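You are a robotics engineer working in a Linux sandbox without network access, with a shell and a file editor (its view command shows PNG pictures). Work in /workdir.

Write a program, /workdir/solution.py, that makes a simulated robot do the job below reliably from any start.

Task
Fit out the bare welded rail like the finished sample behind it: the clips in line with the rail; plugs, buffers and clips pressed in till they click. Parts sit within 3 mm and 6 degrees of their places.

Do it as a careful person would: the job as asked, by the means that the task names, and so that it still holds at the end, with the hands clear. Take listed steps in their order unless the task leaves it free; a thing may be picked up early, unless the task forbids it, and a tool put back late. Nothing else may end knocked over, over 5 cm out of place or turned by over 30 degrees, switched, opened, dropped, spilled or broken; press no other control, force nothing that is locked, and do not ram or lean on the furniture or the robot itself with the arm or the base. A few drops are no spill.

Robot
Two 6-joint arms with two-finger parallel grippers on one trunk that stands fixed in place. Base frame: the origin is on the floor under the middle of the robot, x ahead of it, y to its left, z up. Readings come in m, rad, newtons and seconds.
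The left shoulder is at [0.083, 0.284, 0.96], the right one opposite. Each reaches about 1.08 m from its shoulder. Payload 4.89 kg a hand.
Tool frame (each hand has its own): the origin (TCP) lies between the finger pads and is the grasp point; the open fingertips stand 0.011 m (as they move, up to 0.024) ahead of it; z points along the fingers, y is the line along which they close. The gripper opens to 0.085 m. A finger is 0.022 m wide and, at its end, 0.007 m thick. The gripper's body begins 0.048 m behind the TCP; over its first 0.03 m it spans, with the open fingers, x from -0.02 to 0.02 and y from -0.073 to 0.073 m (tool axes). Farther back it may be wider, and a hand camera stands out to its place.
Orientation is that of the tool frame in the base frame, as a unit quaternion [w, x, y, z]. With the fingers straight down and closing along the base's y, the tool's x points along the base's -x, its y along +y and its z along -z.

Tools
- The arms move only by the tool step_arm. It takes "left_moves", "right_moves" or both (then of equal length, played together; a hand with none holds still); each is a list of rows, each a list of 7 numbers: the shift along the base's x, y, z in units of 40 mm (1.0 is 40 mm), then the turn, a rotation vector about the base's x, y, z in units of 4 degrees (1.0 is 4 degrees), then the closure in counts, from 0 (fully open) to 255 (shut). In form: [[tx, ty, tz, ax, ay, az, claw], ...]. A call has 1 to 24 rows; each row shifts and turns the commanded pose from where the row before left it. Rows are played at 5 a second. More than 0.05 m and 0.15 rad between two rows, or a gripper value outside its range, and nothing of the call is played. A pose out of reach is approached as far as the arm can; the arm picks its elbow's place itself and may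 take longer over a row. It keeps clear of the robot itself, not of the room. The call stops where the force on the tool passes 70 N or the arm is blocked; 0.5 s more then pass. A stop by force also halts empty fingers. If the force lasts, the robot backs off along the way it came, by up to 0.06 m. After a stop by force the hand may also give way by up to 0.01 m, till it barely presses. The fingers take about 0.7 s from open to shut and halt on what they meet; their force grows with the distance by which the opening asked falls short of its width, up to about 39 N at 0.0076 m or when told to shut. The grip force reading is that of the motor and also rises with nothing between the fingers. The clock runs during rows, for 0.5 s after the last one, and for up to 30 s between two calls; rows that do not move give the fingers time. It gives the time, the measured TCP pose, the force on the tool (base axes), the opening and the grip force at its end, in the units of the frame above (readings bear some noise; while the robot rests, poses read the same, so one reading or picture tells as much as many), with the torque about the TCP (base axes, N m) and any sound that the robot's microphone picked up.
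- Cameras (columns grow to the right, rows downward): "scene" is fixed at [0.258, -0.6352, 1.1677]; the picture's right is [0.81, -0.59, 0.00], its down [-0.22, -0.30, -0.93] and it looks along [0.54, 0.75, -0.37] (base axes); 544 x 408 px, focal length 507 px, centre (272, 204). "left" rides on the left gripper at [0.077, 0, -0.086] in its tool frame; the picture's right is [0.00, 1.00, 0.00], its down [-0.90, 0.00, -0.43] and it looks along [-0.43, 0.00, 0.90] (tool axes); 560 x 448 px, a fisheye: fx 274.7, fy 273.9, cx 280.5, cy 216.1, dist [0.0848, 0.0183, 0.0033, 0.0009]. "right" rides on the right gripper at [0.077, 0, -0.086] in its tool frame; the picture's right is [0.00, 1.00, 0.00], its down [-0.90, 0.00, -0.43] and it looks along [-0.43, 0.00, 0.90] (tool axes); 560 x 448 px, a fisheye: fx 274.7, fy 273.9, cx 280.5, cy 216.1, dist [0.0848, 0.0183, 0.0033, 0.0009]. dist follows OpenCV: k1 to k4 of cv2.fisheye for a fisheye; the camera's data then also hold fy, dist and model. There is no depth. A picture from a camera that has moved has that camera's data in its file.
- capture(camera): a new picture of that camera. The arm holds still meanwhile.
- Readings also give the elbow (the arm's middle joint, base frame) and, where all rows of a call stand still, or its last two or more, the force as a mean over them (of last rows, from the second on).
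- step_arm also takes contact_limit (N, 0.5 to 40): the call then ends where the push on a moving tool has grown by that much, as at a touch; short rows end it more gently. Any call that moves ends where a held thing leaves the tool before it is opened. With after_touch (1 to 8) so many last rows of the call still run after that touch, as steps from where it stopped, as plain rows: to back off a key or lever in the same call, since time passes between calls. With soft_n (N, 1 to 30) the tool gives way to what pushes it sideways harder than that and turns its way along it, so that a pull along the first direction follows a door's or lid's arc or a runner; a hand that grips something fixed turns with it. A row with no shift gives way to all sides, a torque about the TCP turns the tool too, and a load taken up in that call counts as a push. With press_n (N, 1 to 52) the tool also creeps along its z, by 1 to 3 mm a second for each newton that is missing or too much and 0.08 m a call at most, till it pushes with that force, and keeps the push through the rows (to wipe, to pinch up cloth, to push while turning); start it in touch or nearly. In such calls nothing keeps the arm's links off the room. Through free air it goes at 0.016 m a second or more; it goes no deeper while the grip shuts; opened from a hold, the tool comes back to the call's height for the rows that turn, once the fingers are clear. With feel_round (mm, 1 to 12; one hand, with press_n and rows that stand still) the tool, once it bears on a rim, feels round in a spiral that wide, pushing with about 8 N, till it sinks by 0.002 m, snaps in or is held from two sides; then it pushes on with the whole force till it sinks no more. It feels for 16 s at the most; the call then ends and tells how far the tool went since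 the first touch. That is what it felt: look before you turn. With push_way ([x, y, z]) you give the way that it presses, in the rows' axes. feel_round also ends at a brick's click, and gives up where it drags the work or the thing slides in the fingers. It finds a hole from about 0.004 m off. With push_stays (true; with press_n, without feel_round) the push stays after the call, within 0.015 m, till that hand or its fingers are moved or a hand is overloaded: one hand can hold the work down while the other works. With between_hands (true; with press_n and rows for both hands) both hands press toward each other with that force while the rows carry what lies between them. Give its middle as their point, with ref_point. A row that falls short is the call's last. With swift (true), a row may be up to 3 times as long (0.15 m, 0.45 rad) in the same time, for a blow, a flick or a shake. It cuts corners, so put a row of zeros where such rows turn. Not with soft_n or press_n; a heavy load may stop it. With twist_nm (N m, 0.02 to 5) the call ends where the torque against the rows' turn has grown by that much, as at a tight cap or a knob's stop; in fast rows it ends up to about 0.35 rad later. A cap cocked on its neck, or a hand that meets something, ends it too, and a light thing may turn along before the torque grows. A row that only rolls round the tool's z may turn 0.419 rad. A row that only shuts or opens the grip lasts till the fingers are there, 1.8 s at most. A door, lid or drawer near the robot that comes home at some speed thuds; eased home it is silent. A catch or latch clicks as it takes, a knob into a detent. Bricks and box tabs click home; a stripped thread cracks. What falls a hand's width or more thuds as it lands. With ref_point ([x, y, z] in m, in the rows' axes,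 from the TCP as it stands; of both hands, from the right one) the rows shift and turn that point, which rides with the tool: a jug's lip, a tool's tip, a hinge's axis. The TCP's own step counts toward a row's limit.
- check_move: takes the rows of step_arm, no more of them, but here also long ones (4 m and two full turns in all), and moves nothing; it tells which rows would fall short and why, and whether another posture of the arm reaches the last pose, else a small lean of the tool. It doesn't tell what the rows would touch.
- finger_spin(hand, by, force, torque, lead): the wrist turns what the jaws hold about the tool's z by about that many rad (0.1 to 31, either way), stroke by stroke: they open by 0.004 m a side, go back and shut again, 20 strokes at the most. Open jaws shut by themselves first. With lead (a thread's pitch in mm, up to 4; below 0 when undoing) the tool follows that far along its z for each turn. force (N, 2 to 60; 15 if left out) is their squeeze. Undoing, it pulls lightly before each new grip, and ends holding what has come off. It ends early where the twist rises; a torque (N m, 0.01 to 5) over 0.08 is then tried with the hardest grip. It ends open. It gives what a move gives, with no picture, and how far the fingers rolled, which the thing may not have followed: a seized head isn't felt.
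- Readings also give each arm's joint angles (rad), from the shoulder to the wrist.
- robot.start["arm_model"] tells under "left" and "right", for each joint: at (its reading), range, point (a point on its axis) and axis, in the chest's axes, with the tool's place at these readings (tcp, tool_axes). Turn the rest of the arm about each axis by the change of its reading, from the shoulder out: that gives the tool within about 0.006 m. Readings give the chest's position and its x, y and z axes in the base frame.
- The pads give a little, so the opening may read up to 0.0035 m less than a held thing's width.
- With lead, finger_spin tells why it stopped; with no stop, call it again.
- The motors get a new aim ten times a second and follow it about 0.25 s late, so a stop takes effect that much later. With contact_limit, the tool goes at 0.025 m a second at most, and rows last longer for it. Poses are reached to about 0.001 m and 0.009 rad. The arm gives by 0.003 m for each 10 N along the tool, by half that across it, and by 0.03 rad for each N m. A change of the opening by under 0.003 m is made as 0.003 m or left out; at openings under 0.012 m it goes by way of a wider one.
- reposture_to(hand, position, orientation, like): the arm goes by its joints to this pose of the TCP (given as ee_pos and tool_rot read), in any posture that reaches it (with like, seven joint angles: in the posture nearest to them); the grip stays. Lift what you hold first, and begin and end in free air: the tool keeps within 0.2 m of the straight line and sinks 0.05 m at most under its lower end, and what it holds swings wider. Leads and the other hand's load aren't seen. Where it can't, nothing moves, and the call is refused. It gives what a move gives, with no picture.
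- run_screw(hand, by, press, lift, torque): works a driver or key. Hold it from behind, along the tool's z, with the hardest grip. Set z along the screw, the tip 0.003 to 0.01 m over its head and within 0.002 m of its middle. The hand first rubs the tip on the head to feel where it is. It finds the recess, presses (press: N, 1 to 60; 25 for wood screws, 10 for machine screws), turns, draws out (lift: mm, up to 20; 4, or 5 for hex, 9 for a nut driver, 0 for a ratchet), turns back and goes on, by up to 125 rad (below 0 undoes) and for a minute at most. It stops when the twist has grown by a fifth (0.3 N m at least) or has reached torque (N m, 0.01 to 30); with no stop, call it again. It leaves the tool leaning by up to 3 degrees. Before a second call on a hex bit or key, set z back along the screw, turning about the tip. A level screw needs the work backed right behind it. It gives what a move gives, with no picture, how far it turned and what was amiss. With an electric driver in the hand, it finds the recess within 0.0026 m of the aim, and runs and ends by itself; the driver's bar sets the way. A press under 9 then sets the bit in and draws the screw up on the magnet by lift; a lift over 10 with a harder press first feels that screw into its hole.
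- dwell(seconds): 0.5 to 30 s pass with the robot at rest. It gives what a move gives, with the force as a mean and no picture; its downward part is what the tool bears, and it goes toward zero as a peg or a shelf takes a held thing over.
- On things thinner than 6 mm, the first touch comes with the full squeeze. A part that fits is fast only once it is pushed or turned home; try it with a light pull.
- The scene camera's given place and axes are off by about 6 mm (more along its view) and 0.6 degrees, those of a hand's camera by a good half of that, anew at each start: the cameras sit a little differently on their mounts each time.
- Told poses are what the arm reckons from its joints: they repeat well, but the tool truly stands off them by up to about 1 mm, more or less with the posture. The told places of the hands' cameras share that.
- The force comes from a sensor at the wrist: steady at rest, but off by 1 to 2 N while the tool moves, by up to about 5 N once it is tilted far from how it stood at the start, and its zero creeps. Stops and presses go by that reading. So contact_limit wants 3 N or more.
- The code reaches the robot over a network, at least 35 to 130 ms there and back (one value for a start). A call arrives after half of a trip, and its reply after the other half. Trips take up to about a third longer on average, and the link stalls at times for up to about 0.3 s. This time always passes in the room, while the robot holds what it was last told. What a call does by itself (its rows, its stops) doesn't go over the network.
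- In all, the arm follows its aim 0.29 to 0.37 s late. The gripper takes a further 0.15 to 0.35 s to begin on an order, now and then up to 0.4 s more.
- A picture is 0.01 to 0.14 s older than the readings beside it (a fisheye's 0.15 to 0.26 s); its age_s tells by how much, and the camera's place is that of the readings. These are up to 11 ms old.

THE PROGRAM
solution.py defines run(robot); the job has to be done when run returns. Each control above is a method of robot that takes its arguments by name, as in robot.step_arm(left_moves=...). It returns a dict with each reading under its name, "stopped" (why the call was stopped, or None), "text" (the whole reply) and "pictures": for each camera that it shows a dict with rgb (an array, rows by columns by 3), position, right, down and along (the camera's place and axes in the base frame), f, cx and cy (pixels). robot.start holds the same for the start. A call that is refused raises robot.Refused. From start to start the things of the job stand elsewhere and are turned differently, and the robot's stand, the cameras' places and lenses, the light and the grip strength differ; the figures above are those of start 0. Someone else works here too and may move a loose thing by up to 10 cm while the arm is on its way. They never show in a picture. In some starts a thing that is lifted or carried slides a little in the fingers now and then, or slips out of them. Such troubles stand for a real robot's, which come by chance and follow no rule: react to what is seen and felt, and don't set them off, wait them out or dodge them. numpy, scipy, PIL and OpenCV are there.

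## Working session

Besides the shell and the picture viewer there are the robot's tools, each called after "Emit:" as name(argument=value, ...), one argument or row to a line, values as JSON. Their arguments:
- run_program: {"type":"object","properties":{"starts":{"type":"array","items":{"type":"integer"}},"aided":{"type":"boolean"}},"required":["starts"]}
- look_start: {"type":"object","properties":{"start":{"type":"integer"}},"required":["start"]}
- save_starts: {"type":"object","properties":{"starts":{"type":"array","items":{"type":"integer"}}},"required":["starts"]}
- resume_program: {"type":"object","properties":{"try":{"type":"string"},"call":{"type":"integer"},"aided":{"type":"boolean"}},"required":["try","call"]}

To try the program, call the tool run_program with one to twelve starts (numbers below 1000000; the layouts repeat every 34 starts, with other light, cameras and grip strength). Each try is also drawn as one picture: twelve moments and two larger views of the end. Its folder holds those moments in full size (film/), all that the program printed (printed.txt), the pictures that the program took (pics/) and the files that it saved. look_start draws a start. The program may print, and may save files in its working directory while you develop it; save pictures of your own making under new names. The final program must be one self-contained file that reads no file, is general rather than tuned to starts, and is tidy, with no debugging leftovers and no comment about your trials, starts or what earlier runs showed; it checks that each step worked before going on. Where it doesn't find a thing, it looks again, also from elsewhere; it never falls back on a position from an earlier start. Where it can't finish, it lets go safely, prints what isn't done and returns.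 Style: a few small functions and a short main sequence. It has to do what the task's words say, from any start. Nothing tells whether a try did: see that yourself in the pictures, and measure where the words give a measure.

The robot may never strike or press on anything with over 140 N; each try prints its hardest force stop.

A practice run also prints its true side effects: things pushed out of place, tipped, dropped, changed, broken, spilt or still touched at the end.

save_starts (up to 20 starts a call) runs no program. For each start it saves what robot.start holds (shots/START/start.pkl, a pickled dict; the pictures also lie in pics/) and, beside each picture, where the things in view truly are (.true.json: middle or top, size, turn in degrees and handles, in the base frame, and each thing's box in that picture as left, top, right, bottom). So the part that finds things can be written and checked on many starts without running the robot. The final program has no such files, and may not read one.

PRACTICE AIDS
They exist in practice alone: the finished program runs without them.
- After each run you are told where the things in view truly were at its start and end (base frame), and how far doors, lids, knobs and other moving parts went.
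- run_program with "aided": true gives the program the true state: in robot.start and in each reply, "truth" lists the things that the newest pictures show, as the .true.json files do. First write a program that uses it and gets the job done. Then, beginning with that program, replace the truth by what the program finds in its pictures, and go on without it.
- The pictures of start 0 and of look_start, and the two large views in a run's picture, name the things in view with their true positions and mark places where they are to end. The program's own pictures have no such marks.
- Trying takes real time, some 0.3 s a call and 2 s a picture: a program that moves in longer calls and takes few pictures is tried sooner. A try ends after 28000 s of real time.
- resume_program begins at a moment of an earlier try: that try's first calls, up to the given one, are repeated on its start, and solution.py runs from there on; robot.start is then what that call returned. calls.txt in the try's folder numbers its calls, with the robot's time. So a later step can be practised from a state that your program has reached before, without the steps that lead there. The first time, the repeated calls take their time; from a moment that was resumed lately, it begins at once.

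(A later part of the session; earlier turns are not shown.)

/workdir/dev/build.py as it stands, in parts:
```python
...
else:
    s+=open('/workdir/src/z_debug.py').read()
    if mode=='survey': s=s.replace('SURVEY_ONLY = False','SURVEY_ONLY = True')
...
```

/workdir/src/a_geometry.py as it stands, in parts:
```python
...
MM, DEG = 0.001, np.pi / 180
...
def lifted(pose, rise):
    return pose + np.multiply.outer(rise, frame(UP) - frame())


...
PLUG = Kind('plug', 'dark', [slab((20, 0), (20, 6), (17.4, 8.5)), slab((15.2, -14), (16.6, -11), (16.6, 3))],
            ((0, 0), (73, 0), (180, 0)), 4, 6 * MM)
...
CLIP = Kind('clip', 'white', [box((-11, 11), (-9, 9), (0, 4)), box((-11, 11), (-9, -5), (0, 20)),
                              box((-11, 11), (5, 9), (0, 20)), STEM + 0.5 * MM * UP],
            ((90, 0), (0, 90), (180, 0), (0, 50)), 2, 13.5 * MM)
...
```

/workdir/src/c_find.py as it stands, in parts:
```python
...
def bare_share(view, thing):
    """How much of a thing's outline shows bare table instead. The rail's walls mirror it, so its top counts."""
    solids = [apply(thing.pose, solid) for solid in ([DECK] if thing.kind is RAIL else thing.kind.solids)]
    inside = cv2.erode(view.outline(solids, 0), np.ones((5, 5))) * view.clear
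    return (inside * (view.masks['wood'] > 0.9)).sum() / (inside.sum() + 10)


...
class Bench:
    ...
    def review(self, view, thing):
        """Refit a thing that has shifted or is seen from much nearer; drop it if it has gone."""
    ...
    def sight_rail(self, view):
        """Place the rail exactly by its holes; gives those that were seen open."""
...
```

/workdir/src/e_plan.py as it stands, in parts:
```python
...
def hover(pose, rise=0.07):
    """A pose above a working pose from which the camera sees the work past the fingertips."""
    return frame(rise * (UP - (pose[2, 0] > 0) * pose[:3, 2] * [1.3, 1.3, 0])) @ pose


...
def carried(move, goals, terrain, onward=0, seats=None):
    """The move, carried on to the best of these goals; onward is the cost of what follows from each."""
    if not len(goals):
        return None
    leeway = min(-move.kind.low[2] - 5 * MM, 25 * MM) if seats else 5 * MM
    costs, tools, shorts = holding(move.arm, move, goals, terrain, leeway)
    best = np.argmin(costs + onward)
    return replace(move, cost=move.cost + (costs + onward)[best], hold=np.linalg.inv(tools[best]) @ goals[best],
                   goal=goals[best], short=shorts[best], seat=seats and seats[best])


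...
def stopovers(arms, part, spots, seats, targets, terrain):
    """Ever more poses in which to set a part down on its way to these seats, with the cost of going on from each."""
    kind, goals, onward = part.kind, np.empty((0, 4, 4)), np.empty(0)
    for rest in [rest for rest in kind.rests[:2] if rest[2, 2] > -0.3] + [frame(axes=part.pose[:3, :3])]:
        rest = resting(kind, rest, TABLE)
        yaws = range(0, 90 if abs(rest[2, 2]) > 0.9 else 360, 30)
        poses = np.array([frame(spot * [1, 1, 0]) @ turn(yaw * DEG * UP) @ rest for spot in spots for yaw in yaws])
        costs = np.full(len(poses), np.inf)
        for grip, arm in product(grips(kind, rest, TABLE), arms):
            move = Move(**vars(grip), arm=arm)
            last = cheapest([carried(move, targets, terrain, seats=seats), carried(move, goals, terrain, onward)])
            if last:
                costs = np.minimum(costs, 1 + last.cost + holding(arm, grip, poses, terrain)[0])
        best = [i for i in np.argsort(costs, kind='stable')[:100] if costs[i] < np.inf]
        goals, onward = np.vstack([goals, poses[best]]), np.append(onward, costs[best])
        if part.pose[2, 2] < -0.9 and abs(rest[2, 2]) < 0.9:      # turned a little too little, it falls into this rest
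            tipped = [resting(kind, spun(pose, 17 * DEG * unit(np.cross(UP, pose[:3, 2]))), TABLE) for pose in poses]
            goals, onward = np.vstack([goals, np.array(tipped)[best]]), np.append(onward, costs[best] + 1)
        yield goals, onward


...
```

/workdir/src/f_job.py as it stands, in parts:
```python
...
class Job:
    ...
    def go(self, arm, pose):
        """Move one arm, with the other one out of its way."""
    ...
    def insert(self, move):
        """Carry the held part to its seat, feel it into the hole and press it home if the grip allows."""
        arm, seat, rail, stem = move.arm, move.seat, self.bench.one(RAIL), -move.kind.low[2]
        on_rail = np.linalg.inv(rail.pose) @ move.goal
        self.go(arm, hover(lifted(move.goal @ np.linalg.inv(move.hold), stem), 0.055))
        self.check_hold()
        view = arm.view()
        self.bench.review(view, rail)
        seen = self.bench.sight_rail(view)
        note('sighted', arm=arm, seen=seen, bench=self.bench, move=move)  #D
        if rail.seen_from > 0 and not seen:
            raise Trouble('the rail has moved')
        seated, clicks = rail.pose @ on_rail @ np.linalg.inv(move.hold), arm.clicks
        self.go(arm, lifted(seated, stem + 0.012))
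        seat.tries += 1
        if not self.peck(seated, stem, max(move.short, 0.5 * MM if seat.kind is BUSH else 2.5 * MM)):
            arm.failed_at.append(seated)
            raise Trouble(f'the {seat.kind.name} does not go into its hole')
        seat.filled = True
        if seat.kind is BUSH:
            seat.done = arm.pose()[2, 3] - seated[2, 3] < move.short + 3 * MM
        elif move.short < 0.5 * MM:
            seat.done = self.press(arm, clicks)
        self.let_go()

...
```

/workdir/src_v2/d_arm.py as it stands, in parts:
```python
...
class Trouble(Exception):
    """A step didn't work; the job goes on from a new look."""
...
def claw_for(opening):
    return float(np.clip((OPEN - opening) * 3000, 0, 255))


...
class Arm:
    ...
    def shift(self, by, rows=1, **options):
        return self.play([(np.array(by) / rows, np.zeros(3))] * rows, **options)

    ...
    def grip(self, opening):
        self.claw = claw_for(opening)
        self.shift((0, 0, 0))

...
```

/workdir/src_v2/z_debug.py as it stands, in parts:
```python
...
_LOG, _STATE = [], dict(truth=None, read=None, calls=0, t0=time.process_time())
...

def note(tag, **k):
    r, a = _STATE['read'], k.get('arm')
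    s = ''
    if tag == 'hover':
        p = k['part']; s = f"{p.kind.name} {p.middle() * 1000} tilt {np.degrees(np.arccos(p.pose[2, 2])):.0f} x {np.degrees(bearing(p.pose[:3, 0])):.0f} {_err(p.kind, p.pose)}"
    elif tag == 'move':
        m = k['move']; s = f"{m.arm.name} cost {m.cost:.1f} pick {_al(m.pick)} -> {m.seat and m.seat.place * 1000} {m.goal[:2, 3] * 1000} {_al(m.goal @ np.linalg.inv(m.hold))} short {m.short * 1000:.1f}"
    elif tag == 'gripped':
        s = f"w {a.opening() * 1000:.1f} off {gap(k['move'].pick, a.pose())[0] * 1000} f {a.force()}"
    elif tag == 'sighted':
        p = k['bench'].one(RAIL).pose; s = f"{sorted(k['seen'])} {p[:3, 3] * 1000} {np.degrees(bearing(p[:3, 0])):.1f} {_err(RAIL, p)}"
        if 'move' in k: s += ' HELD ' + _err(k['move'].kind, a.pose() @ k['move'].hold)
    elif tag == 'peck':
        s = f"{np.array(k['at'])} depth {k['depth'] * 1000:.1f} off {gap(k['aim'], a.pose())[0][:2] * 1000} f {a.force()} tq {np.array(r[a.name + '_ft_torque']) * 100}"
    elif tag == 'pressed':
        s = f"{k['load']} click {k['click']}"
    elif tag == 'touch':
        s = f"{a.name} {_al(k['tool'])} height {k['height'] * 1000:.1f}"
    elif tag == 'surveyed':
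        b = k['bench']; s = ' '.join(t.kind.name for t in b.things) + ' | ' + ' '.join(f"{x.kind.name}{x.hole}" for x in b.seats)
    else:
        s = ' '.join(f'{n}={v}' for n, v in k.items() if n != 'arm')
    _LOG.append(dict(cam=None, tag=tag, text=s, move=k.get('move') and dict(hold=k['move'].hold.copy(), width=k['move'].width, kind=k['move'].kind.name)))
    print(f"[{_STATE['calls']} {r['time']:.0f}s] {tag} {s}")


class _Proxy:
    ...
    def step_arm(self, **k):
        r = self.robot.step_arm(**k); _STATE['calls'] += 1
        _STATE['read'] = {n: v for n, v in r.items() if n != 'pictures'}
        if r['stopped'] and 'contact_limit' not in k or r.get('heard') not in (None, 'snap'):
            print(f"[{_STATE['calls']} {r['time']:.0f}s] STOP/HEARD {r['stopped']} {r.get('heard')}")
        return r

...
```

```bash
cd /workdir; python3 - <<'E'
def sub(f,a,b,n=1):
    s=open(f).read(); assert s.count(a)==1,(f,a,s.count(a)); open(f,'w').write(s.replace(a,b))
P='src/e_plan.py'
sub(P,"if seats else 5 * MM","if seats else 10 * MM")
sub(P,'''        best = [i for i in np.argsort(costs, kind='stable')[:100] if costs[i] < np.inf]
''','''        ranked = np.argsort(costs.reshape(len(spots), -1), 0, 'stable') * len(yaws) + np.arange(len(yaws))
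        best = [i for i in ranked.flat[:100] if costs[i] < np.inf]
''')
E
cd dev; export OMP_NUM_THREADS=1 OPENBLAS_NUM_THREADS=1; time timeout 570 python3 t8.py 80:360 > /tmp/t8.txt; grep "clip rest[123]\|NOPLAN\|LOOP" /tmp/t8.txt; wc -l /tmp/t8.txt
```

```text
85 L24 clip rest1 at [791. 101. 751.] x-94 rail [-140.  -58.] 1s R*37>90/7.0 R-37>0/2.2
86 L32 buffer rest2 at [855. 133. 753.] x53 rail [-79. -58.] 4s NOPLAN
89 L29 clip rest1 at [849. 100. 751.] x154 rail [-196.  -81.] 0s R45>0/3.2
93 L32 clip rest1 at [845. 225. 751.] x177 rail [-171.  -64.] 5s L~24>90/11.3 L37>0/2.9
97 L4 clip rest3 at [811. 151. 752.] x-138 rail [-140.  -47.] 4s L~-0>50/9.1 L37>0/2.0
105 L9 clip rest2 at [870. -40. 755.] x-143 rail [-8. 85.] 1s L*24>107/4.1 L-37>0/1.0
109 L18 clip rest2 at [760. 196. 755.] x28 rail [ 67. 123.] 1s R*-53>90/5.8 L-53>0/1.0
113 L9 clip rest1 at [766.  21. 751.] x84 rail [ 51. 190.] 2s R*24>90/9.6 R*-45>90/5.8 R-53>0/2.0
133 L17 clip rest2 at [960. 181. 755.] x-10 rail [ -70. -128.] 1s L*45>90/9.4 L*37>90/5.8 L-37>0/1.8
137 L16 clip rest1 at [806. -51. 751.] x139 rail [-121.   54.] 1s L37>0/4.3
141 L13 clip rest1 at [937.  75. 751.] x-33 rail [-132.  -56.] 4s L~24>90/13.0 L*-45>90/4.9 R-37>0/1.1
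145 L17 clip rest3 at [939.  87. 752.] x-51 rail [  25. -112.] 1s L*37>90/8.3 L*-45>90/5.5 L-37>0/1.7
149 L10 clip rest3 at [ 853. -187.  792.] x-64 rail [-74.  -2.] 0s R-37>0/2.6
150 L17 buffer rest3 at [1101.   66.  750.] x43 rail [-18.  47.] 1s NOPLAN
157 L1 clip rest1 at [849. -44. 751.] x-72 rail [-37.  49.] 6s R~0>90/11.2 R37>0/3.0
161 L33 clip rest3 at [855.  86. 752.] x12 rail [-132.  -57.] 1s L-0>0/5.3
163 L15 bush rest1 at [885. -28. 750.] x33 rail [103.  53.] 12s NOPLAN
169 L30 clip rest3 at [893. 221. 752.] x-32 rail [-82. -59.] 3s L*24>90/8.5 L*-45>90/4.8 L-37>0/1.0
170 L27 buffer rest0 at [974. 140. 751.] x-96 rail [-66.  64.] 14s NOPLAN
177 L23 clip rest2 at [802.  89. 755.] x133 rail [-68. -85.] 1s L*-45>90/3.5 R-37>0/1.0
185 L9 clip rest2 at [825.   1. 755.] x122 rail [ 33. 131.] 3s R*24>107/10.6 R37>0/4.3
189 L13 clip rest1 at [881. 126. 751.] x142 rail [-185. -110.] 2s L*12>90/10.0 L*-45>90/5.9 L-37>0/2.2
201 L10 clip rest2 at [807. -47. 755.] x-142 rail [53. 73.] 1s L*37>90/3.3 L-53>0/1.0
205 L18 clip rest3 at [772. 208. 752.] x38 rail [ 76. 109.] 2s R*37>90/7.6 R*-45>90/4.8 L-53>0/1.0
209 L23 clip rest3 at [778.  65. 752.] x19 rail [ -49. -113.] 0s L-12>0/2.1
213 L5 clip rest1 at [821. 210. 751.] x34 rail [-156.  -68.] 1s L*-45>90/5.9 L-53>0/1.0
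217 L25 clip rest2 at [821.  34. 795.] x-14 rail [-89.  -1.] 1s R*45>90/3.3 R-53>0/1.0
221 L12 clip rest1 at [835.  23. 751.] x136 rail [ -2. -63.] 0s L37>0/2.6
225 L29 clip rest3 at [806. 105. 752.] x-67 rail [-190. -125.] 0s R24>0/3.2
229 L18 clip rest1 at [773. 174. 751.] x161 rail [ 42. 117.] 0s L45>0/2.6
241 L15 clip rest3 at [885.  42. 752.] x156 rail [32. 55.] 5s L~-0>50/11.0 L24>0/1.9
253 L19 clip rest3 at [832. 214. 752.] x125 rail [-108. -111.] 0s L37>0/3.3
257 L25 clip rest3 at [753.  64. 752.] x-103 rail [-119.  -69.] 0s R24>0/2.0
261 L16 clip rest3 at [848. -53. 792.] x-74 rail [-114.   12.] 0s R-0>0/3.2
265 L25 clip rest3 at [832.  70. 792.] x177 rail [-125.   10.] 5s L~0>50/9.3 R24>0/2.0
277 L3 clip rest1 at [798. -32. 751.] x61 rail [  33. -183.] 1s R*37>90/6.4 R-45>0/1.6
281 L17 clip rest1 at [1007.  204.  751.] x22 rail [-110.  -94.] 1s L*-53>90/6.5 L-45>0/2.0
285 L25 clip rest3 at [646.  -1. 752.] x-44 rail [ -56. -177.] 0s R-37>0/2.0
289 L22 clip rest1 at [794. 126. 751.] x25 rail [71. 54.] 6s L~0>90/11.5 L-53>0/2.7
293 L3 clip rest3 at [910.  35. 752.] x159 rail [-46. -80.] 4s L*24>50/10.5 L*-24>90/7.8 L*-45>90/5.1 R-45>0/1.3
297 L6 clip rest1 at [756. -60. 751.] x-159 rail [-53. 142.] 1s L*45>90/5.8 R-37>0/2.0
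301 L8 clip rest1 at [895.  22. 791.] x17 rail [65.  0.] 1s L*-45>90/4.9 R-53>0/1.0
305 L10 clip rest1 at [823. -58. 751.] x-153 rail [45. 55.] 2s R*-0>90/6.2 R37>0/2.6
306 L27 buffer rest0 at [951. -20. 751.] x8 rail [96. 56.] 14s NOPLAN
309 L20 clip rest3 at [ 754. -117.  752.] x121 rail [-69. 101.] 4s R~-0>50/9.1 R37>0/2.0
313 L10 clip rest3 at [776.  -2. 752.] x-85 rail [ 90. 113.] 0s R-24>0/2.0
317 L6 clip rest3 at [911.  43. 792.] x123 rail [62. -5.] 0s L24>0/3.3
325 L0 clip rest1 at [850. 181. 751.] x147 rail [106.  61.] 0s L45>0/3.7
329 L23 clip rest2 at [793.  72. 755.] x-64 rail [-53. -97.] 1s R*24>107/3.9 R-53>0/1.0
337 L11 clip rest3 at [778. 126. 752.] x-119 rail [-114.  -76.] 0s L37>0/2.1
341 L32 clip rest1 at [905.  98. 791.] x-154 rail [-43.  -9.] 0s L37>0/2.9
345 L10 clip rest3 at [812.  15. 752.] x-73 rail [115.  81.] 0s R24>0/3.6
349 L26 clip rest3 at [978. 221. 792.] x-9 rail [-103.   23.] 3s L*24>90/7.5 L*-45>90/4.8 L-53>0/1.0
353 L5 clip rest2 at [840.   2. 755.] x9 rail [ 52. -47.] 4s R*12>180/6.9 L*45>90/3.3 L-53>0/1.0
280 /tmp/t8.txt
real	6m28.690s
user	12m21.885s
sys	0m11.255s
```

```bash
cd /workdir; python3 - <<'E'
def sub(f,a,b,n=1):
    s=open(f).read(); assert s.count(a)==1,(f,a,s.count(a)); open(f,'w').write(s.replace(a,b))
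J='src/f_job.py'
sub(J,'''        self.bench.review(view, rail)
        seen = self.bench.sight_rail(view)
        note('sighted', arm=arm, seen=seen, bench=self.bench, move=move)  #D
        if rail.seen_from > 0 and not seen:
            raise Trouble('the rail has moved')
''','''        if bare_share(view, rail) > 0.25:
            rail.seen_from = np.inf
            raise Trouble('the rail has moved')
        seen = self.bench.sight_rail(view)
        note('sighted', arm=arm, seen=seen, bench=self.bench, move=move)  #D
''')
Z='src/z_debug.py'
sub(Z,'''    print(f"[{_STATE['calls']} {r['time']:.0f}s] {tag} {s}")''','''    _say(f"[{_STATE['calls']} {r['time']:.0f}s] {tag} {s}")''')
sub(Z,'''def note(tag, **k):''','''def _say(s):
    open('trace.txt', 'a').write(s + '\\n')


_print = print


def print(*a):
    _say(' '.join(map(str, a))); _print(f"[{_STATE['calls']}]", ' '.join(map(str, a))[:900 if 'Traceback' in str(a[0]) else 70])


def note(tag, **k):''')
sub(Z,'''            print(f"[{_STATE['calls']} {r['time']:.0f}s] STOP/HEARD''','''            _say(f"[{_STATE['calls']} {r['time']:.0f}s] STOP/HEARD''')
E
cat > dev/x_drop.py <<'E'


_ins, _step, _D = Job.insert, _Proxy.step_arm, dict(armed=False, rng=None, n=0)


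def _insert(self, move):
    if _D['rng'] is None:
        _D['rng'] = np.random.default_rng(int(self.robot.start['pictures']['left']['rgb'].sum()))
    g = _D['rng']
    if _D['n'] < 5 and g.random() < (0.6 if move.kind in (CLIP, PLUG) else 0.35):
        _D['n'] += 1
        mode = g.choice(['path', 'path', 'path', 'hover', 'near'])
        _say(f'DROP {move.kind.name} {mode}')
        arm, stem = move.arm, -move.kind.low[2]
        seated = move.goal @ np.linalg.inv(move.hold)
        _D.update(armed=mode == 'path', arm=arm, width=move.width)
        self.go(arm, hover(lifted(seated, stem), 0.055))
        if mode == 'near':
            _D['armed'] = True
            self.go(arm, lifted(seated, stem + 0.012))
        arm.grip(move.width + 0.012); arm.shift((0, 0, 0), 2); arm.grip(0)
        raise Trouble(f'test drop {move.kind.name}')
    _ins(self, move)


def _step_arm(self, **k):
    key = _D['armed'] and _D['arm'].name + '_moves'
    if key in k:
        _D['armed'] = False
        rows = [list(r) for r in k[key]]
        i = int(_D['rng'].integers(len(rows)))
        rows = rows[:i] + [r[:6] + [claw_for(_D['width'] + 0.012)] for r in (rows[i:] + [[0] * 7] * 3)[:4]]
        _step(self, **{key: rows[:24]})
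        return dict(_step(self, **{key: [[0] * 6 + [255]]}), stopped='test drop')
    return _step(self, **k)


Job.insert, _Proxy.step_arm = _insert, _step_arm
E
python3 dev/build.py debug dev/x_drop.py
```

```text
debug 1396 lines
```

Emit:
run_program(
  starts=[68,70,74,78,81,82,83,86,90,93,95,99],
  aided=true,
)

```text
start 68: the program ran to its end; ended at 1693 s after 614 calls; force stops 0; side effects: none; picture: runs/017_start68/film.png
truly, at the start (base frame, m): welded rail middle [0.93, 0.092, 0.79], turned 101.0 degrees; collar bush middle [0.882, -0.151, 0.763], turned -55.0 degrees; collar bush middle [0.723, 0.162, 0.763], turned -54.0 degrees; tube plug middle [0.721, -0.323, 0.751], turned -160.0 degrees; rubber buffer middle [0.772, 0.039, 0.751], turned -125.0 degrees; cable clip middle [0.786, 0.285, 0.763], turned -66.0 degrees; tube plug middle [0.757, -0.192, 0.751], turned 114.0 degrees; rubber buffer middle [0.753, 0.116, 0.751], turned 93.0 degrees; cable clip middle [0.806, 0.239, 0.763], turned -66.0 degrees; clip block middle [0.776, 0.308, 0.749], turned -66.0 degrees; bush block middle [0.75, -0.05, 0.761], turned -90.0 degrees
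truly, at the end (base frame, m): welded rail middle [0.93, 0.091, 0.79], turned 101.0 degrees; collar bush middle [0.944, 0.026, 0.767], turned -64.0 degrees; collar bush middle [0.909, 0.198, 0.767], turned 4.0 degrees; tube plug middle [0.947, -0.015, 0.791], turned 39.0 degrees; rubber buffer middle [0.918, 0.156, 0.784], turned -82.0 degrees; cable clip middle [0.926, 0.113, 0.785], turned -79.0 degrees; tube plug middle [0.897, 0.258, 0.838], turned 101.0 degrees; rubber buffer middle [0.935, 0.07, 0.784], turned -154.0 degrees; cable clip middle [0.874, 0.145, 0.755], turned -69.0 degrees
[57] Trouble: the right arm did not arrive: test drop
[74] Trouble: the right arm did not arrive: test drop
[118] Trouble: the right arm did not arrive: None
[142] Trouble: the right arm did not arrive: test drop
[150] Trouble: the clip is no longer where it was
[156] Trouble: the clip is no longer where it was
[164] Trouble: the clip is no longer where it was
[172] Trouble: the clip is no longer where it was
[178] Trouble: the clip is no longer where it was
[186] Trouble: the clip is no longer where it was
[192] Trouble: the clip is no longer where it was
[204] Trouble: the clip is no longer where it was
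[210] Trouble: the clip is no longer where it was
[335] Trouble: test drop buffer
[343] Trouble: the plug is no longer where it was
[350] Trouble: the clip is no longer where it was
[372] Trouble: the buffer is no longer where it was
[461] Trouble: the clip is no longer where it was
[494] Trouble: the clip is no longer where it was
[508] Trouble: the clip is no longer where it was
[528] Trouble: the clip is no longer where it was
[536] Trouble: the clip is no longer where it was
[542] Trouble: the clip is no longer where it was
[548] Trouble: the clip is no longer where it was
[554] Trouble: the clip is no longer where it was
[561] Trouble: the clip is no longer where it was
[567] Trouble: the clip is no longer where it was
[574] Trouble: the clip is no longer where it was
[582] Trouble: the clip is no longer where it was
[588] Trouble: the clip is no longer where it was
[594] Trouble: the clip is no longer where it was
[600] Trouble: the clip is no longer where it was
[612] Giving up: the search found nothing more
[614] Not done: plug, clip
[614] END t=1693 cpu=527

start 70: the program ran to its end; ended at 3428 s after 1594 calls; force stops 2, the hardest at 70 N; side effects: none; picture: runs/017_start70/film.png
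truly, at the start (base frame, m): welded rail middle [0.87, 0.035, 0.79], turned -95.0 degrees; collar bush middle [0.7, -0.356, 0.763], turned 127.0 degrees; collar bush middle [0.634, -0.279, 0.763], turned -34.0 degrees; tube plug middle [0.767, 0.026, 0.751], turned -81.0 degrees; rubber buffer middle [0.708, 0.04, 0.751], turned -152.0 degrees; cable clip middle [0.767, 0.255, 0.763], turned -93.0 degrees; tube plug middle [0.657, -0.195, 0.751], turned -13.0 degrees; rubber buffer middle [0.769, -0.116, 0.751], turned -65.0 degrees; cable clip middle [0.765, 0.205, 0.763], turned -93.0 degrees; bush block middle [0.7, -0.1, 0.761], turned -90.0 degrees; clip block middle [0.769, 0.28, 0.749], turned -93.0 degrees
truly, at the end (base frame, m): welded rail middle [0.865, 0.025, 0.79], turned -95.0 degrees; collar bush middle [0.713, -0.237, 0.75], turned 25.0 degrees; collar bush middle [0.856, -0.084, 0.767], turned 51.0 degrees; tube plug middle [0.851, -0.144, 0.838], turned -95.0 degrees; rubber buffer middle [0.867, 0.047, 0.784], turned 89.0 degrees; cable clip middle [0.863, 0.003, 0.785], turned -94.0 degrees; tube plug middle [0.88, 0.083, 0.791], turned 65.0 degrees; rubber buffer middle [0.859, -0.04, 0.784], turned 142.0 degrees; cable clip middle [0.874, 0.135, 0.785], turned -95.0 degrees
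ve: None
[390] Trouble: the right arm did not arrive: None
[412] Trouble: the right arm did not arrive: None
[434] Trouble: the right arm did not arrive: None
[446] Trouble: the bush is no longer where it was
[474] Trouble: test drop bush
[528] Trouble: the right arm did not arrive: None
[554] Trouble: test drop bush
[569] Trouble: the left arm did not arrive: None
[591] Trouble: the left arm did not arrive: test drop
[624] Trouble: the right arm did not arrive: None
[648] Trouble: the right arm did not arrive: None
[670] Trouble: the right arm did not arrive: None
[694] Trouble: the right arm did not arrive: None
[718] Trouble: the right arm did not arrive: None
[742] Trouble: the right arm did not arrive: None
[768] Trouble: the right arm did not arrive: None
[792] Trouble: the right arm did not arrive: None
[818] Trouble: the right arm did not arrive: None
[844] Trouble: the right arm did not arrive: None
[870] Trouble: the right arm did not arrive: None
[891] Trouble: the right arm did not arrive: None
[912] Trouble: the right arm did not arrive: None
[936] Trouble: the right arm did not arrive: None
[960] Trouble: the right arm did not arrive: None
[984] Trouble: the right arm did not arrive: None
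[1008] Trouble: the right arm did not arrive: None
[1031] Trouble: the right arm did not arrive: None
[1053] Trouble: the right arm did not arrive: None
[1079] Trouble: the right arm did not arrive: None
[1105] Trouble: the right arm did not arrive: None
[1129] Trouble: the right arm did not arrive: None
[1155] Trouble: the right arm did not arrive: None
[1181] Trouble: the right arm did not arrive: None
[1205] Trouble: the right arm did not arrive: None
[1230] Trouble: the right arm did not arrive: None
[1254] Trouble: the right arm did not arrive: None
[1289] Trouble: the right arm did not arrive: None
[1310] Trouble: the right arm did not arrive: None
[1334] Trouble: the right arm did not arrive: None
[1359] Trouble: the right arm did not arrive: None
[1383] Trouble: the right arm did not arrive: None
[1409] Trouble: the right arm did not arrive: None
[1433] Trouble: the right arm did not arrive: None
[1457] Trouble: the right arm did not arrive: None
[1481] Trouble: the right arm did not arrive: None
[1505] Trouble: the right arm did not arrive: None
[1531] Trouble: the right arm did not arrive: None
[1557] Trouble: the right arm did not arrive: None
[1581] Trouble: the right arm did not arrive: None
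[1594] Not done: plug, bush
[1594] END t=3428 cpu=551

start 74: the program ran to its end; ended at 1084 s after 510 calls; force stops 0; side effects: none; picture: runs/017_start74/film.png
truly, at the start (base frame, m): welded rail middle [0.901, -0.019, 0.79], turned 86.0 degrees; collar bush middle [0.62, -0.138, 0.763], turned -117.0 degrees; collar bush middle [0.662, -0.25, 0.763], turned 30.0 degrees; tube plug middle [0.902, -0.278, 0.751], turned 154.0 degrees; rubber buffer middle [0.638, 0.268, 0.751], turned -34.0 degrees; cable clip middle [0.742, 0.166, 0.763], turned -101.0 degrees; tube plug middle [0.76, -0.331, 0.751], turned 0.0 degrees; rubber buffer middle [0.818, 0.016, 0.751], turned -46.0 degrees; cable clip middle [0.692, -0.031, 0.749], turned 56.0 degrees; bush block middle [0.7, -0.15, 0.761], turned -90.0 degrees; clip block middle [0.747, 0.19, 0.749], turned -101.0 degrees
truly, at the end (base frame, m): welded rail middle [0.9, -0.019, 0.79], turned 85.0 degrees; collar bush middle [0.909, 0.091, 0.767], turned -106.0 degrees; collar bush middle [0.895, -0.084, 0.767], turned 84.0 degrees; tube plug middle [0.913, 0.151, 0.838], turned 85.0 degrees; rubber buffer middle [0.905, 0.047, 0.784], turned 130.0 degrees; cable clip middle [0.891, -0.128, 0.785], turned -95.0 degrees; tube plug middle [0.886, -0.188, 0.813], turned -4.0 degrees; rubber buffer middle [0.898, -0.041, 0.784], turned -108.0 degrees; cable clip middle [0.901, 0.003, 0.785], turned -94.0 degrees
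[51] Trouble: the right arm did not arrive: test drop
[120] Trouble: the left arm did not arrive: test drop
[136] Trouble: the right arm did not arrive: test drop
[162] Trouble: the right arm did not arrive: test drop
[178] Trouble: the clip looks different each time
[235] Trouble: the left arm did not arrive: test drop
[251] Trouble: the clip is no longer where it was
[310] Trouble: the buffer looks different each time
[371] Trouble: the buffer looks different each time
[510] The rail is fitted out like the sample.
[510] END t=1084 cpu=254

start 78: the program ran to its end; ended at 1327 s after 504 calls; force stops 0; side effects: none; picture: runs/017_start78/film.png
truly, at the start (base frame, m): welded rail middle [0.868, -0.113, 0.79], turned 77.0 degrees; collar bush middle [0.748, -0.081, 0.763], turned 174.0 degrees; collar bush middle [0.66, -0.38, 0.763], turned 103.0 degrees; tube plug middle [0.727, -0.321, 0.751], turned 68.0 degrees; rubber buffer middle [0.649, 0.145, 0.751], turned -23.0 degrees; cable clip middle [0.802, 0.134, 0.749], turned 21.0 degrees; tube plug middle [0.684, -0.25, 0.751], turned -60.0 degrees; rubber buffer middle [0.7, -0.035, 0.751], turned -8.0 degrees; cable clip middle [0.714, 0.009, 0.749], turned 95.0 degrees; clip block middle [0.7, 0.15, 0.749], turned -90.0 degrees; bush block middle [0.7, -0.15, 0.761], turned -90.0 degrees
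truly, at the end (base frame, m): welded rail middle [0.869, -0.159, 0.79], turned 72.0 degrees; collar bush middle [0.85, -0.222, 0.767], turned -156.0 degrees; collar bush middle [0.903, -0.054, 0.767], turned 115.0 degrees; tube plug middle [0.818, -0.321, 0.813], turned 72.0 degrees; rubber buffer middle [0.889, -0.096, 0.784], turned -22.0 degrees; cable clip middle [0.836, -0.264, 0.785], turned 73.0 degrees; tube plug middle [0.922, 0.003, 0.845], turned -18.0 degrees; rubber buffer middle [0.863, -0.18, 0.784], turned -119.0 degrees; cable clip middle [0.876, -0.138, 0.785], turned 71.0 degrees
[54] Trouble: the left arm did not arrive: test drop
[135] Trouble: test drop clip
[163] Trouble: the right arm did not arrive: test drop
[291] Trouble: the right arm did not arrive: test drop
[324] Trouble: test drop buffer
[338] Trouble: the left arm did not arrive: None
[344] Trouble: the buffer is no longer where it was
[467] Trouble: the plug is no longer where it was
[502] Giving up: the search found nothing more
[504] Not done: plug
[504] END t=1327 cpu=389

start 81: the program ran to its end; ended at 631 s after 329 calls; force stops 0; side effects: none; picture: runs/017_start81/film.png
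truly, at the start (base frame, m): welded rail middle [0.999, -0.056, 0.79], turned -88.0 degrees; collar bush middle [0.758, -0.062, 0.763], turned -122.0 degrees; collar bush middle [0.738, 0.109, 0.763], turned 60.0 degrees; tube plug middle [0.826, -0.028, 0.751], turned -121.0 degrees; rubber buffer middle [0.735, 0.256, 0.751], turned -51.0 degrees; cable clip middle [0.828, 0.134, 0.763], turned -83.0 degrees; tube plug middle [0.869, -0.44, 0.751], turned -32.0 degrees; rubber buffer middle [0.958, 0.364, 0.751], turned -94.0 degrees; cable clip middle [0.834, 0.084, 0.763], turned -83.0 degrees; bush block middle [0.8, -0.15, 0.761], turned -90.0 degrees; clip block middle [0.825, 0.158, 0.749], turned -83.0 degrees
truly, at the end (base frame, m): welded rail middle [0.999, -0.056, 0.79], turned -88.0 degrees; collar bush middle [1.002, -0.167, 0.767], turned -149.0 degrees; collar bush middle [0.997, 0.009, 0.767], turned 22.0 degrees; tube plug middle [0.994, 0.114, 0.813], turned -88.0 degrees; rubber buffer middle [0.998, -0.034, 0.784], turned 136.0 degrees; cable clip middle [0.996, 0.054, 0.785], turned -88.0 degrees; tube plug middle [1.003, -0.226, 0.838], turned -89.0 degrees; rubber buffer middle [1.0, -0.122, 0.784], turned -156.0 degrees; cable clip middle [0.999, -0.078, 0.785], turned -89.0 degrees
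[22] Trouble: missed the plug
[38] Trouble: the right arm did not arrive: test drop
[61] Trouble: test drop plug
[329] The rail is fitted out like the sample.
[329] END t=631 cpu=83

start 82: the program ran to its end; ended at 1531 s after 549 calls; force stops 0; side effects: none; picture: runs/017_start82/film.png
truly, at the start (base frame, m): welded rail middle [0.939, -0.022, 0.79], turned -95.0 degrees; collar bush middle [0.857, -0.007, 0.763], turned 129.0 degrees; collar bush middle [0.824, -0.293, 0.763], turned -135.0 degrees; tube plug middle [0.839, -0.182, 0.751], turned -134.0 degrees; rubber buffer middle [0.786, 0.283, 0.751], turned 11.0 degrees; cable clip middle [0.755, 0.1, 0.763], turned -91.0 degrees; tube plug middle [0.77, -0.416, 0.751], turned 65.0 degrees; rubber buffer middle [0.788, 0.033, 0.754], turned 18.0 degrees; cable clip middle [0.859, -0.112, 0.749], turned 59.0 degrees; clip block middle [0.755, 0.125, 0.749], turned -91.0 degrees; bush block middle [0.75, -0.15, 0.761], turned -90.0 degrees
truly, at the end (base frame, m): welded rail middle [0.938, -0.023, 0.79], turned -95.0 degrees; collar bush middle [0.929, -0.132, 0.767], turned -77.0 degrees; collar bush middle [0.945, 0.043, 0.767], turned -64.0 degrees; tube plug middle [0.923, -0.192, 0.838], turned 175.0 degrees; rubber buffer middle [0.933, -0.089, 0.784], turned -24.0 degrees; cable clip middle [0.917, -0.038, 0.789], turned -105.0 degrees; tube plug middle [0.954, 0.146, 0.813], turned 85.0 degrees; rubber buffer middle [0.997, 0.109, 0.751], turned 139.0 degrees; cable clip middle [0.66, -0.235, 0.751], turned -123.0 degrees
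[98] Trouble: the right arm did not arrive: test drop
[128] Trouble: the right arm did not arrive: test drop
[154] Trouble: the left arm did not arrive: stopped in row 4 (left hand): th
[189] Trouble: the buffer looks different each time
[197] Trouble: the clip is no longer where it was
[291] Trouble: the left arm did not arrive: stopped in row 15 (left hand): t
[307] Trouble: the left arm did not arrive: test drop
[323] Trouble: the left arm did not arrive: test drop
[460] Trouble: the bush does not go into its hole
[547] Giving up: the search found nothing more
[549] Not done: clip, buffer, clip
[549] END t=1531 cpu=559

start 83: the program ran to its end; ended at 763 s after 407 calls; force stops 0; side effects: none; picture: runs/017_start83/film.png
truly, at the start (base frame, m): welded rail middle [0.83, 0.073, 0.79], turned -88.0 degrees; collar bush middle [0.717, -0.142, 0.763], turned -115.0 degrees; collar bush middle [0.934, 0.119, 0.763], turned -159.0 degrees; tube plug middle [0.638, -0.223, 0.751], turned -41.0 degrees; rubber buffer middle [0.751, 0.05, 0.751], turned 64.0 degrees; cable clip middle [0.701, 0.226, 0.763], turned -109.0 degrees; tube plug middle [0.766, -0.244, 0.751], turned 172.0 degrees; rubber buffer middle [0.85, 0.324, 0.751], turned -118.0 degrees; cable clip middle [0.705, 0.036, 0.749], turned -177.0 degrees; clip block middle [0.709, 0.249, 0.749], turned -109.0 degrees; bush block middle [0.7, -0.05, 0.761], turned -90.0 degrees
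truly, at the end (base frame, m): welded rail middle [0.827, 0.072, 0.79], turned -88.0 degrees; collar bush middle [0.825, 0.138, 0.767], turned -144.0 degrees; collar bush middle [0.832, -0.038, 0.767], turned -152.0 degrees; tube plug middle [0.833, -0.098, 0.838], turned 91.0 degrees; rubber buffer middle [0.826, 0.094, 0.784], turned -88.0 degrees; cable clip middle [0.828, 0.05, 0.785], turned -85.0 degrees; tube plug middle [0.821, 0.242, 0.813], turned 2.0 degrees; rubber buffer middle [0.83, 0.006, 0.784], turned -179.0 degrees; cable clip middle [0.823, 0.182, 0.785], turned 92.0 degrees; clip block middle [0.709, 0.249, 0.749], turned -109.0 degrees
[27] Trouble: the right arm did not arrive: test drop
[44] Trouble: the left arm did not arrive: test drop
[63] Trouble: test drop plug
[124] Trouble: the left arm did not arrive: test drop
[137] Trouble: the left arm did not arrive: test drop
[407] The rail is fitted out like the sample.
[407] END t=763 cpu=134

start 86: the program ran to its end; ended at 928 s after 404 calls; force stops 0; side effects: none; picture: runs/017_start86/film.png
truly, at the start (base frame, m): welded rail middle [0.896, 0.161, 0.79], turned 104.0 degrees; collar bush middle [0.781, 0.078, 0.763], turned -146.0 degrees; collar bush middle [0.904, -0.214, 0.763], turned 117.0 degrees; tube plug middle [0.738, -0.193, 0.751], turned 55.0 degrees; rubber buffer middle [0.679, 0.108, 0.751], turned -45.0 degrees; cable clip middle [0.707, 0.267, 0.763], turned -80.0 degrees; tube plug middle [0.744, -0.128, 0.751], turned 0.0 degrees; rubber buffer middle [0.729, 0.133, 0.751], turned -128.0 degrees; cable clip middle [0.716, 0.218, 0.763], turned -80.0 degrees; clip block middle [0.702, 0.291, 0.749], turned -80.0 degrees; bush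 block middle [0.7, 0.0, 0.761], turned -90.0 degrees
truly, at the end (base frame, m): welded rail middle [0.895, 0.163, 0.79], turned 104.0 degrees; collar bush middle [0.868, 0.27, 0.767], turned 156.0 degrees; collar bush middle [0.911, 0.099, 0.767], turned -61.0 degrees; tube plug middle [0.937, -0.002, 0.813], turned 104.0 degrees; rubber buffer middle [0.879, 0.227, 0.784], turned 147.0 degrees; cable clip middle [0.923, 0.056, 0.786], turned -150.0 degrees; tube plug middle [0.853, 0.328, 0.838], turned 14.0 degrees; rubber buffer middle [0.901, 0.142, 0.784], turned -120.0 degrees; cable clip middle [0.89, 0.184, 0.785], turned -75.0 degrees; clip block middle [0.702, 0.291, 0.749], turned -80.0 degrees
[77] Trouble: the left arm did not arrive: test drop
[132] Trouble: the left arm did not arrive: test drop
[248] Trouble: the left arm did not arrive: test drop
[264] Trouble: the left arm did not arrive: stopped in row 4 (left hand): th
[271] Trouble: the left arm did not arrive: None
[303] Trouble: the left arm did not arrive: test drop
[320] Trouble: the right arm did not arrive: test drop
[402] Giving up: the search found nothing more
[404] Not done: clip
[404] END t=928 cpu=157

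start 90: the program ran to its end; ended at 1029 s after 390 calls; force stops 0; side effects: none; picture: runs/017_start90/film.png
truly, at the start (base frame, m): welded rail middle [0.855, 0.061, 0.79], turned 96.0 degrees; collar bush middle [1.024, 0.006, 0.763], turned -62.0 degrees; collar bush middle [0.676, -0.064, 0.763], turned 31.0 degrees; tube plug middle [0.713, -0.179, 0.751], turned 161.0 degrees; rubber buffer middle [0.749, 0.415, 0.751], turned 67.0 degrees; cable clip middle [0.75, 0.225, 0.763], turned -90.0 degrees; tube plug middle [0.755, -0.336, 0.751], turned 177.0 degrees; rubber buffer middle [0.914, 0.361, 0.751], turned 175.0 degrees; cable clip middle [0.75, 0.175, 0.763], turned -90.0 degrees; clip block middle [0.75, 0.25, 0.749], turned -90.0 degrees; bush block middle [0.75, -0.05, 0.761], turned -90.0 degrees
truly, at the end (base frame, m): welded rail middle [0.854, 0.06, 0.79], turned 97.0 degrees; collar bush middle [0.862, -0.005, 0.767], turned -13.0 degrees; collar bush middle [0.841, 0.17, 0.767], turned -21.0 degrees; tube plug middle [0.835, 0.229, 0.838], turned -173.0 degrees; rubber buffer middle [0.847, 0.126, 0.784], turned -171.0 degrees; cable clip middle [0.783, 0.192, 0.751], turned -87.0 degrees; tube plug middle [0.874, -0.109, 0.813], turned -173.0 degrees; rubber buffer middle [0.857, 0.038, 0.784], turned 71.0 degrees; cable clip middle [0.867, -0.049, 0.785], turned -84.0 degrees
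[75] Trouble: the left arm did not arrive: test drop
[90] Trouble: the left arm did not arrive: test drop
[105] Trouble: the left arm did not arrive: test drop
[136] Trouble: the right arm did not arrive: test drop
[164] Trouble: the right arm did not arrive: test drop
[388] Giving up: the search found nothing more
[390] Not done: clip
[390] END t=1029 cpu=337

start 93: the program ran to its end; ended at 840 s after 403 calls; force stops 0; side effects: none; picture: runs/017_start93/film.png
truly, at the start (base frame, m): welded rail middle [0.822, -0.055, 0.79], turned -89.0 degrees; collar bush middle [0.924, -0.023, 0.763], turned 99.0 degrees; collar bush middle [0.721, -0.446, 0.763], turned 14.0 degrees; tube plug middle [0.629, -0.056, 0.751], turned 130.0 degrees; rubber buffer middle [0.757, 0.011, 0.751], turned 59.0 degrees; cable clip middle [0.675, 0.132, 0.763], turned -89.0 degrees; tube plug middle [0.761, -0.356, 0.751], turned -29.0 degrees; rubber buffer middle [0.946, 0.03, 0.751], turned 166.0 degrees; cable clip middle [0.653, 0.008, 0.749], turned 24.0 degrees; clip block middle [0.675, 0.157, 0.749], turned -89.0 degrees; bush block middle [0.7, -0.15, 0.761], turned -90.0 degrees
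truly, at the end (base frame, m): welded rail middle [0.819, -0.055, 0.79], turned -89.0 degrees; collar bush middle [0.818, 0.011, 0.767], turned 134.0 degrees; collar bush middle [0.822, -0.165, 0.767], turned 94.0 degrees; tube plug middle [0.816, 0.115, 0.813], turned 91.0 degrees; rubber buffer middle [0.819, -0.033, 0.784], turned -10.0 degrees; cable clip middle [0.817, 0.055, 0.785], turned 104.0 degrees; tube plug middle [0.822, -0.225, 0.838], turned -179.0 degrees; rubber buffer middle [0.82, -0.121, 0.784], turned -134.0 degrees; cable clip middle [0.82, -0.077, 0.785], turned 91.0 degrees
[25] Trouble: the right arm did not arrive: test drop
[38] Trouble: the left arm did not arrive: test drop
[68] Trouble: the right arm did not arrive: test drop
[105] Trouble: the right arm did not arrive: test drop
[129] Trouble: the right arm did not arrive: test drop
[359] Trouble: the bush has slipped out of the fingers
[403] The rail is fitted out like the sample.
[403] END t=840 cpu=185

start 95: the program ran to its end; ended at 1046 s after 431 calls; force stops 0; side effects: none; picture: runs/017_start95/film.png
truly, at the start (base frame, m): welded rail middle [0.904, 0.081, 0.79], turned -95.0 degrees; collar bush middle [0.664, -0.021, 0.763], turned 88.0 degrees; collar bush middle [0.706, -0.236, 0.763], turned -94.0 degrees; tube plug middle [0.771, 0.083, 0.751], turned 123.0 degrees; rubber buffer middle [0.702, 0.327, 0.751], turned -169.0 degrees; cable clip middle [0.738, 0.249, 0.763], turned -89.0 degrees; tube plug middle [0.749, -0.167, 0.751], turned 136.0 degrees; rubber buffer middle [0.794, 0.198, 0.751], turned -111.0 degrees; cable clip middle [0.738, 0.199, 0.763], turned -89.0 degrees; bush block middle [0.75, -0.05, 0.761],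 turned -90.0 degrees; clip block middle [0.737, 0.274, 0.749], turned -89.0 degrees
truly, at the end (base frame, m): welded rail middle [0.9, 0.088, 0.79], turned -98.0 degrees; collar bush middle [0.909, 0.154, 0.767], turned 37.0 degrees; collar bush middle [0.886, -0.021, 0.767], turned -102.0 degrees; tube plug middle [0.924, 0.258, 0.821], turned 82.0 degrees; rubber buffer middle [0.892, 0.023, 0.784], turned 176.0 degrees; cable clip middle [0.915, 0.197, 0.785], turned -97.0 degrees; tube plug middle [0.891, -0.084, 0.851], turned -77.0 degrees; rubber buffer middle [0.903, 0.11, 0.784], turned 129.0 degrees; cable clip middle [0.897, 0.067, 0.785], turned -97.0 degrees; clip block middle [0.737, 0.274, 0.749], turned -89.0 degrees
[27] Trouble: the left arm did not arrive: test drop
[41] Trouble: the right arm did not arrive: test drop
[70] Trouble: the left arm did not arrive: None
[92] Trouble: the left arm did not arrive: test drop
[104] Trouble: the left arm did not arrive: test drop
[150] Trouble: test drop plug
[159] Trouble: the plug is no longer where it was
[429] Giving up: the search found nothing more
[431] Not done: plug, plug
[431] END t=1046 cpu=236

start 99: the program ran to its end; ended at 2330 s after 933 calls; force stops 1, the hardest at 73 N; side effects: tr plug0 on the floor; picture: runs/017_start99/film.png
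truly, at the start (base frame, m): welded rail middle [0.824, 0.006, 0.79], turned 177.0 degrees; collar bush middle [0.658, -0.212, 0.763], turned 143.0 degrees; collar bush middle [0.881, -0.175, 0.763], turned 138.0 degrees; tube plug middle [0.865, -0.088, 0.751], turned -171.0 degrees; rubber buffer middle [0.607, 0.257, 0.751], turned -50.0 degrees; cable clip middle [0.827, 0.168, 0.749], turned -21.0 degrees; tube plug middle [0.693, -0.311, 0.751], turned -5.0 degrees; rubber buffer middle [0.901, 0.139, 0.751], turned 21.0 degrees; cable clip middle [0.811, 0.102, 0.749], turned 115.0 degrees; bush block middle [0.7, -0.1, 0.761], turned -90.0 degrees; clip block middle [0.7, 0.2, 0.749], turned -90.0 degrees
truly, at the end (base frame, m): welded rail middle [0.824, 0.006, 0.79], turned 177.0 degrees; collar bush middle [0.658, -0.212, 0.763], turned 143.0 degrees; collar bush middle [0.881, -0.175, 0.763], turned 138.0 degrees; tube plug middle [1.233, -0.522, 0.016], turned 127.0 degrees; rubber buffer middle [0.607, 0.257, 0.751], turned -50.0 degrees; cable clip middle [0.967, -0.128, 0.749], turned 118.0 degrees; tube plug middle [0.654, 0.013, 0.838], turned -3.0 degrees; rubber buffer middle [0.901, 0.139, 0.751], turned 21.0 degrees; cable clip middle [0.801, 0.027, 0.789], turned 7.0 degrees
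 home
[766] Trouble: the holes of the rail are not to be seen
[769] Trouble: the holes of the rail are not to be seen
[771] Trouble: the holes of the rail are not to be seen
[774] Trouble: the holes of the rail are not to be seen
[776] Trouble: the holes of the rail are not to be seen
[778] Trouble: the holes of the rail are not to be seen
[781] Trouble: the holes of the rail are not to be seen
[784] Trouble: the holes of the rail are not to be seen
[791] Trouble: the holes of the rail are not to be seen
[797] Trouble: the holes of the rail are not to be seen
[804] Trouble: the holes of the rail are not to be seen
[813] Trouble: the holes of the rail are not to be seen
[816] Trouble: the holes of the rail are not to be seen
[819] Trouble: the holes of the rail are not to be seen
[826] Trouble: the holes of the rail are not to be seen
[839] Trouble: the holes of the rail are not to be seen
[842] Trouble: the holes of the rail are not to be seen
[845] Trouble: the holes of the rail are not to be seen
[847] Trouble: the holes of the rail are not to be seen
[849] Trouble: the holes of the rail are not to be seen
[862] Trouble: the holes of the rail are not to be seen
[864] Trouble: the holes of the rail are not to be seen
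[866] Trouble: the holes of the rail are not to be seen
[869] Trouble: the holes of the rail are not to be seen
[871] Trouble: the holes of the rail are not to be seen
[874] Trouble: the holes of the rail are not to be seen
[876] Trouble: the holes of the rail are not to be seen
[879] Trouble: the holes of the rail are not to be seen
[881] Trouble: the holes of the rail are not to be seen
[884] Trouble: the holes of the rail are not to be seen
[886] Trouble: the holes of the rail are not to be seen
[889] Trouble: the holes of the rail are not to be seen
[891] Trouble: the holes of the rail are not to be seen
[897] Trouble: the holes of the rail are not to be seen
[900] Trouble: the holes of the rail are not to be seen
[902] Trouble: the holes of the rail are not to be seen
[906] Trouble: the holes of the rail are not to be seen
[910] Trouble: the holes of the rail are not to be seen
[913] Trouble: the holes of the rail are not to be seen
[920] Trouble: the holes of the rail are not to be seen
[923] Trouble: the holes of the rail are not to be seen
[930] Trouble: the holes of the rail are not to be seen
[932] Trouble: the holes of the rail are not to be seen
[933] Not done: plug, clip, bush, buffer, clip, buffer, bush
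[933] END t=2330 cpu=504
```

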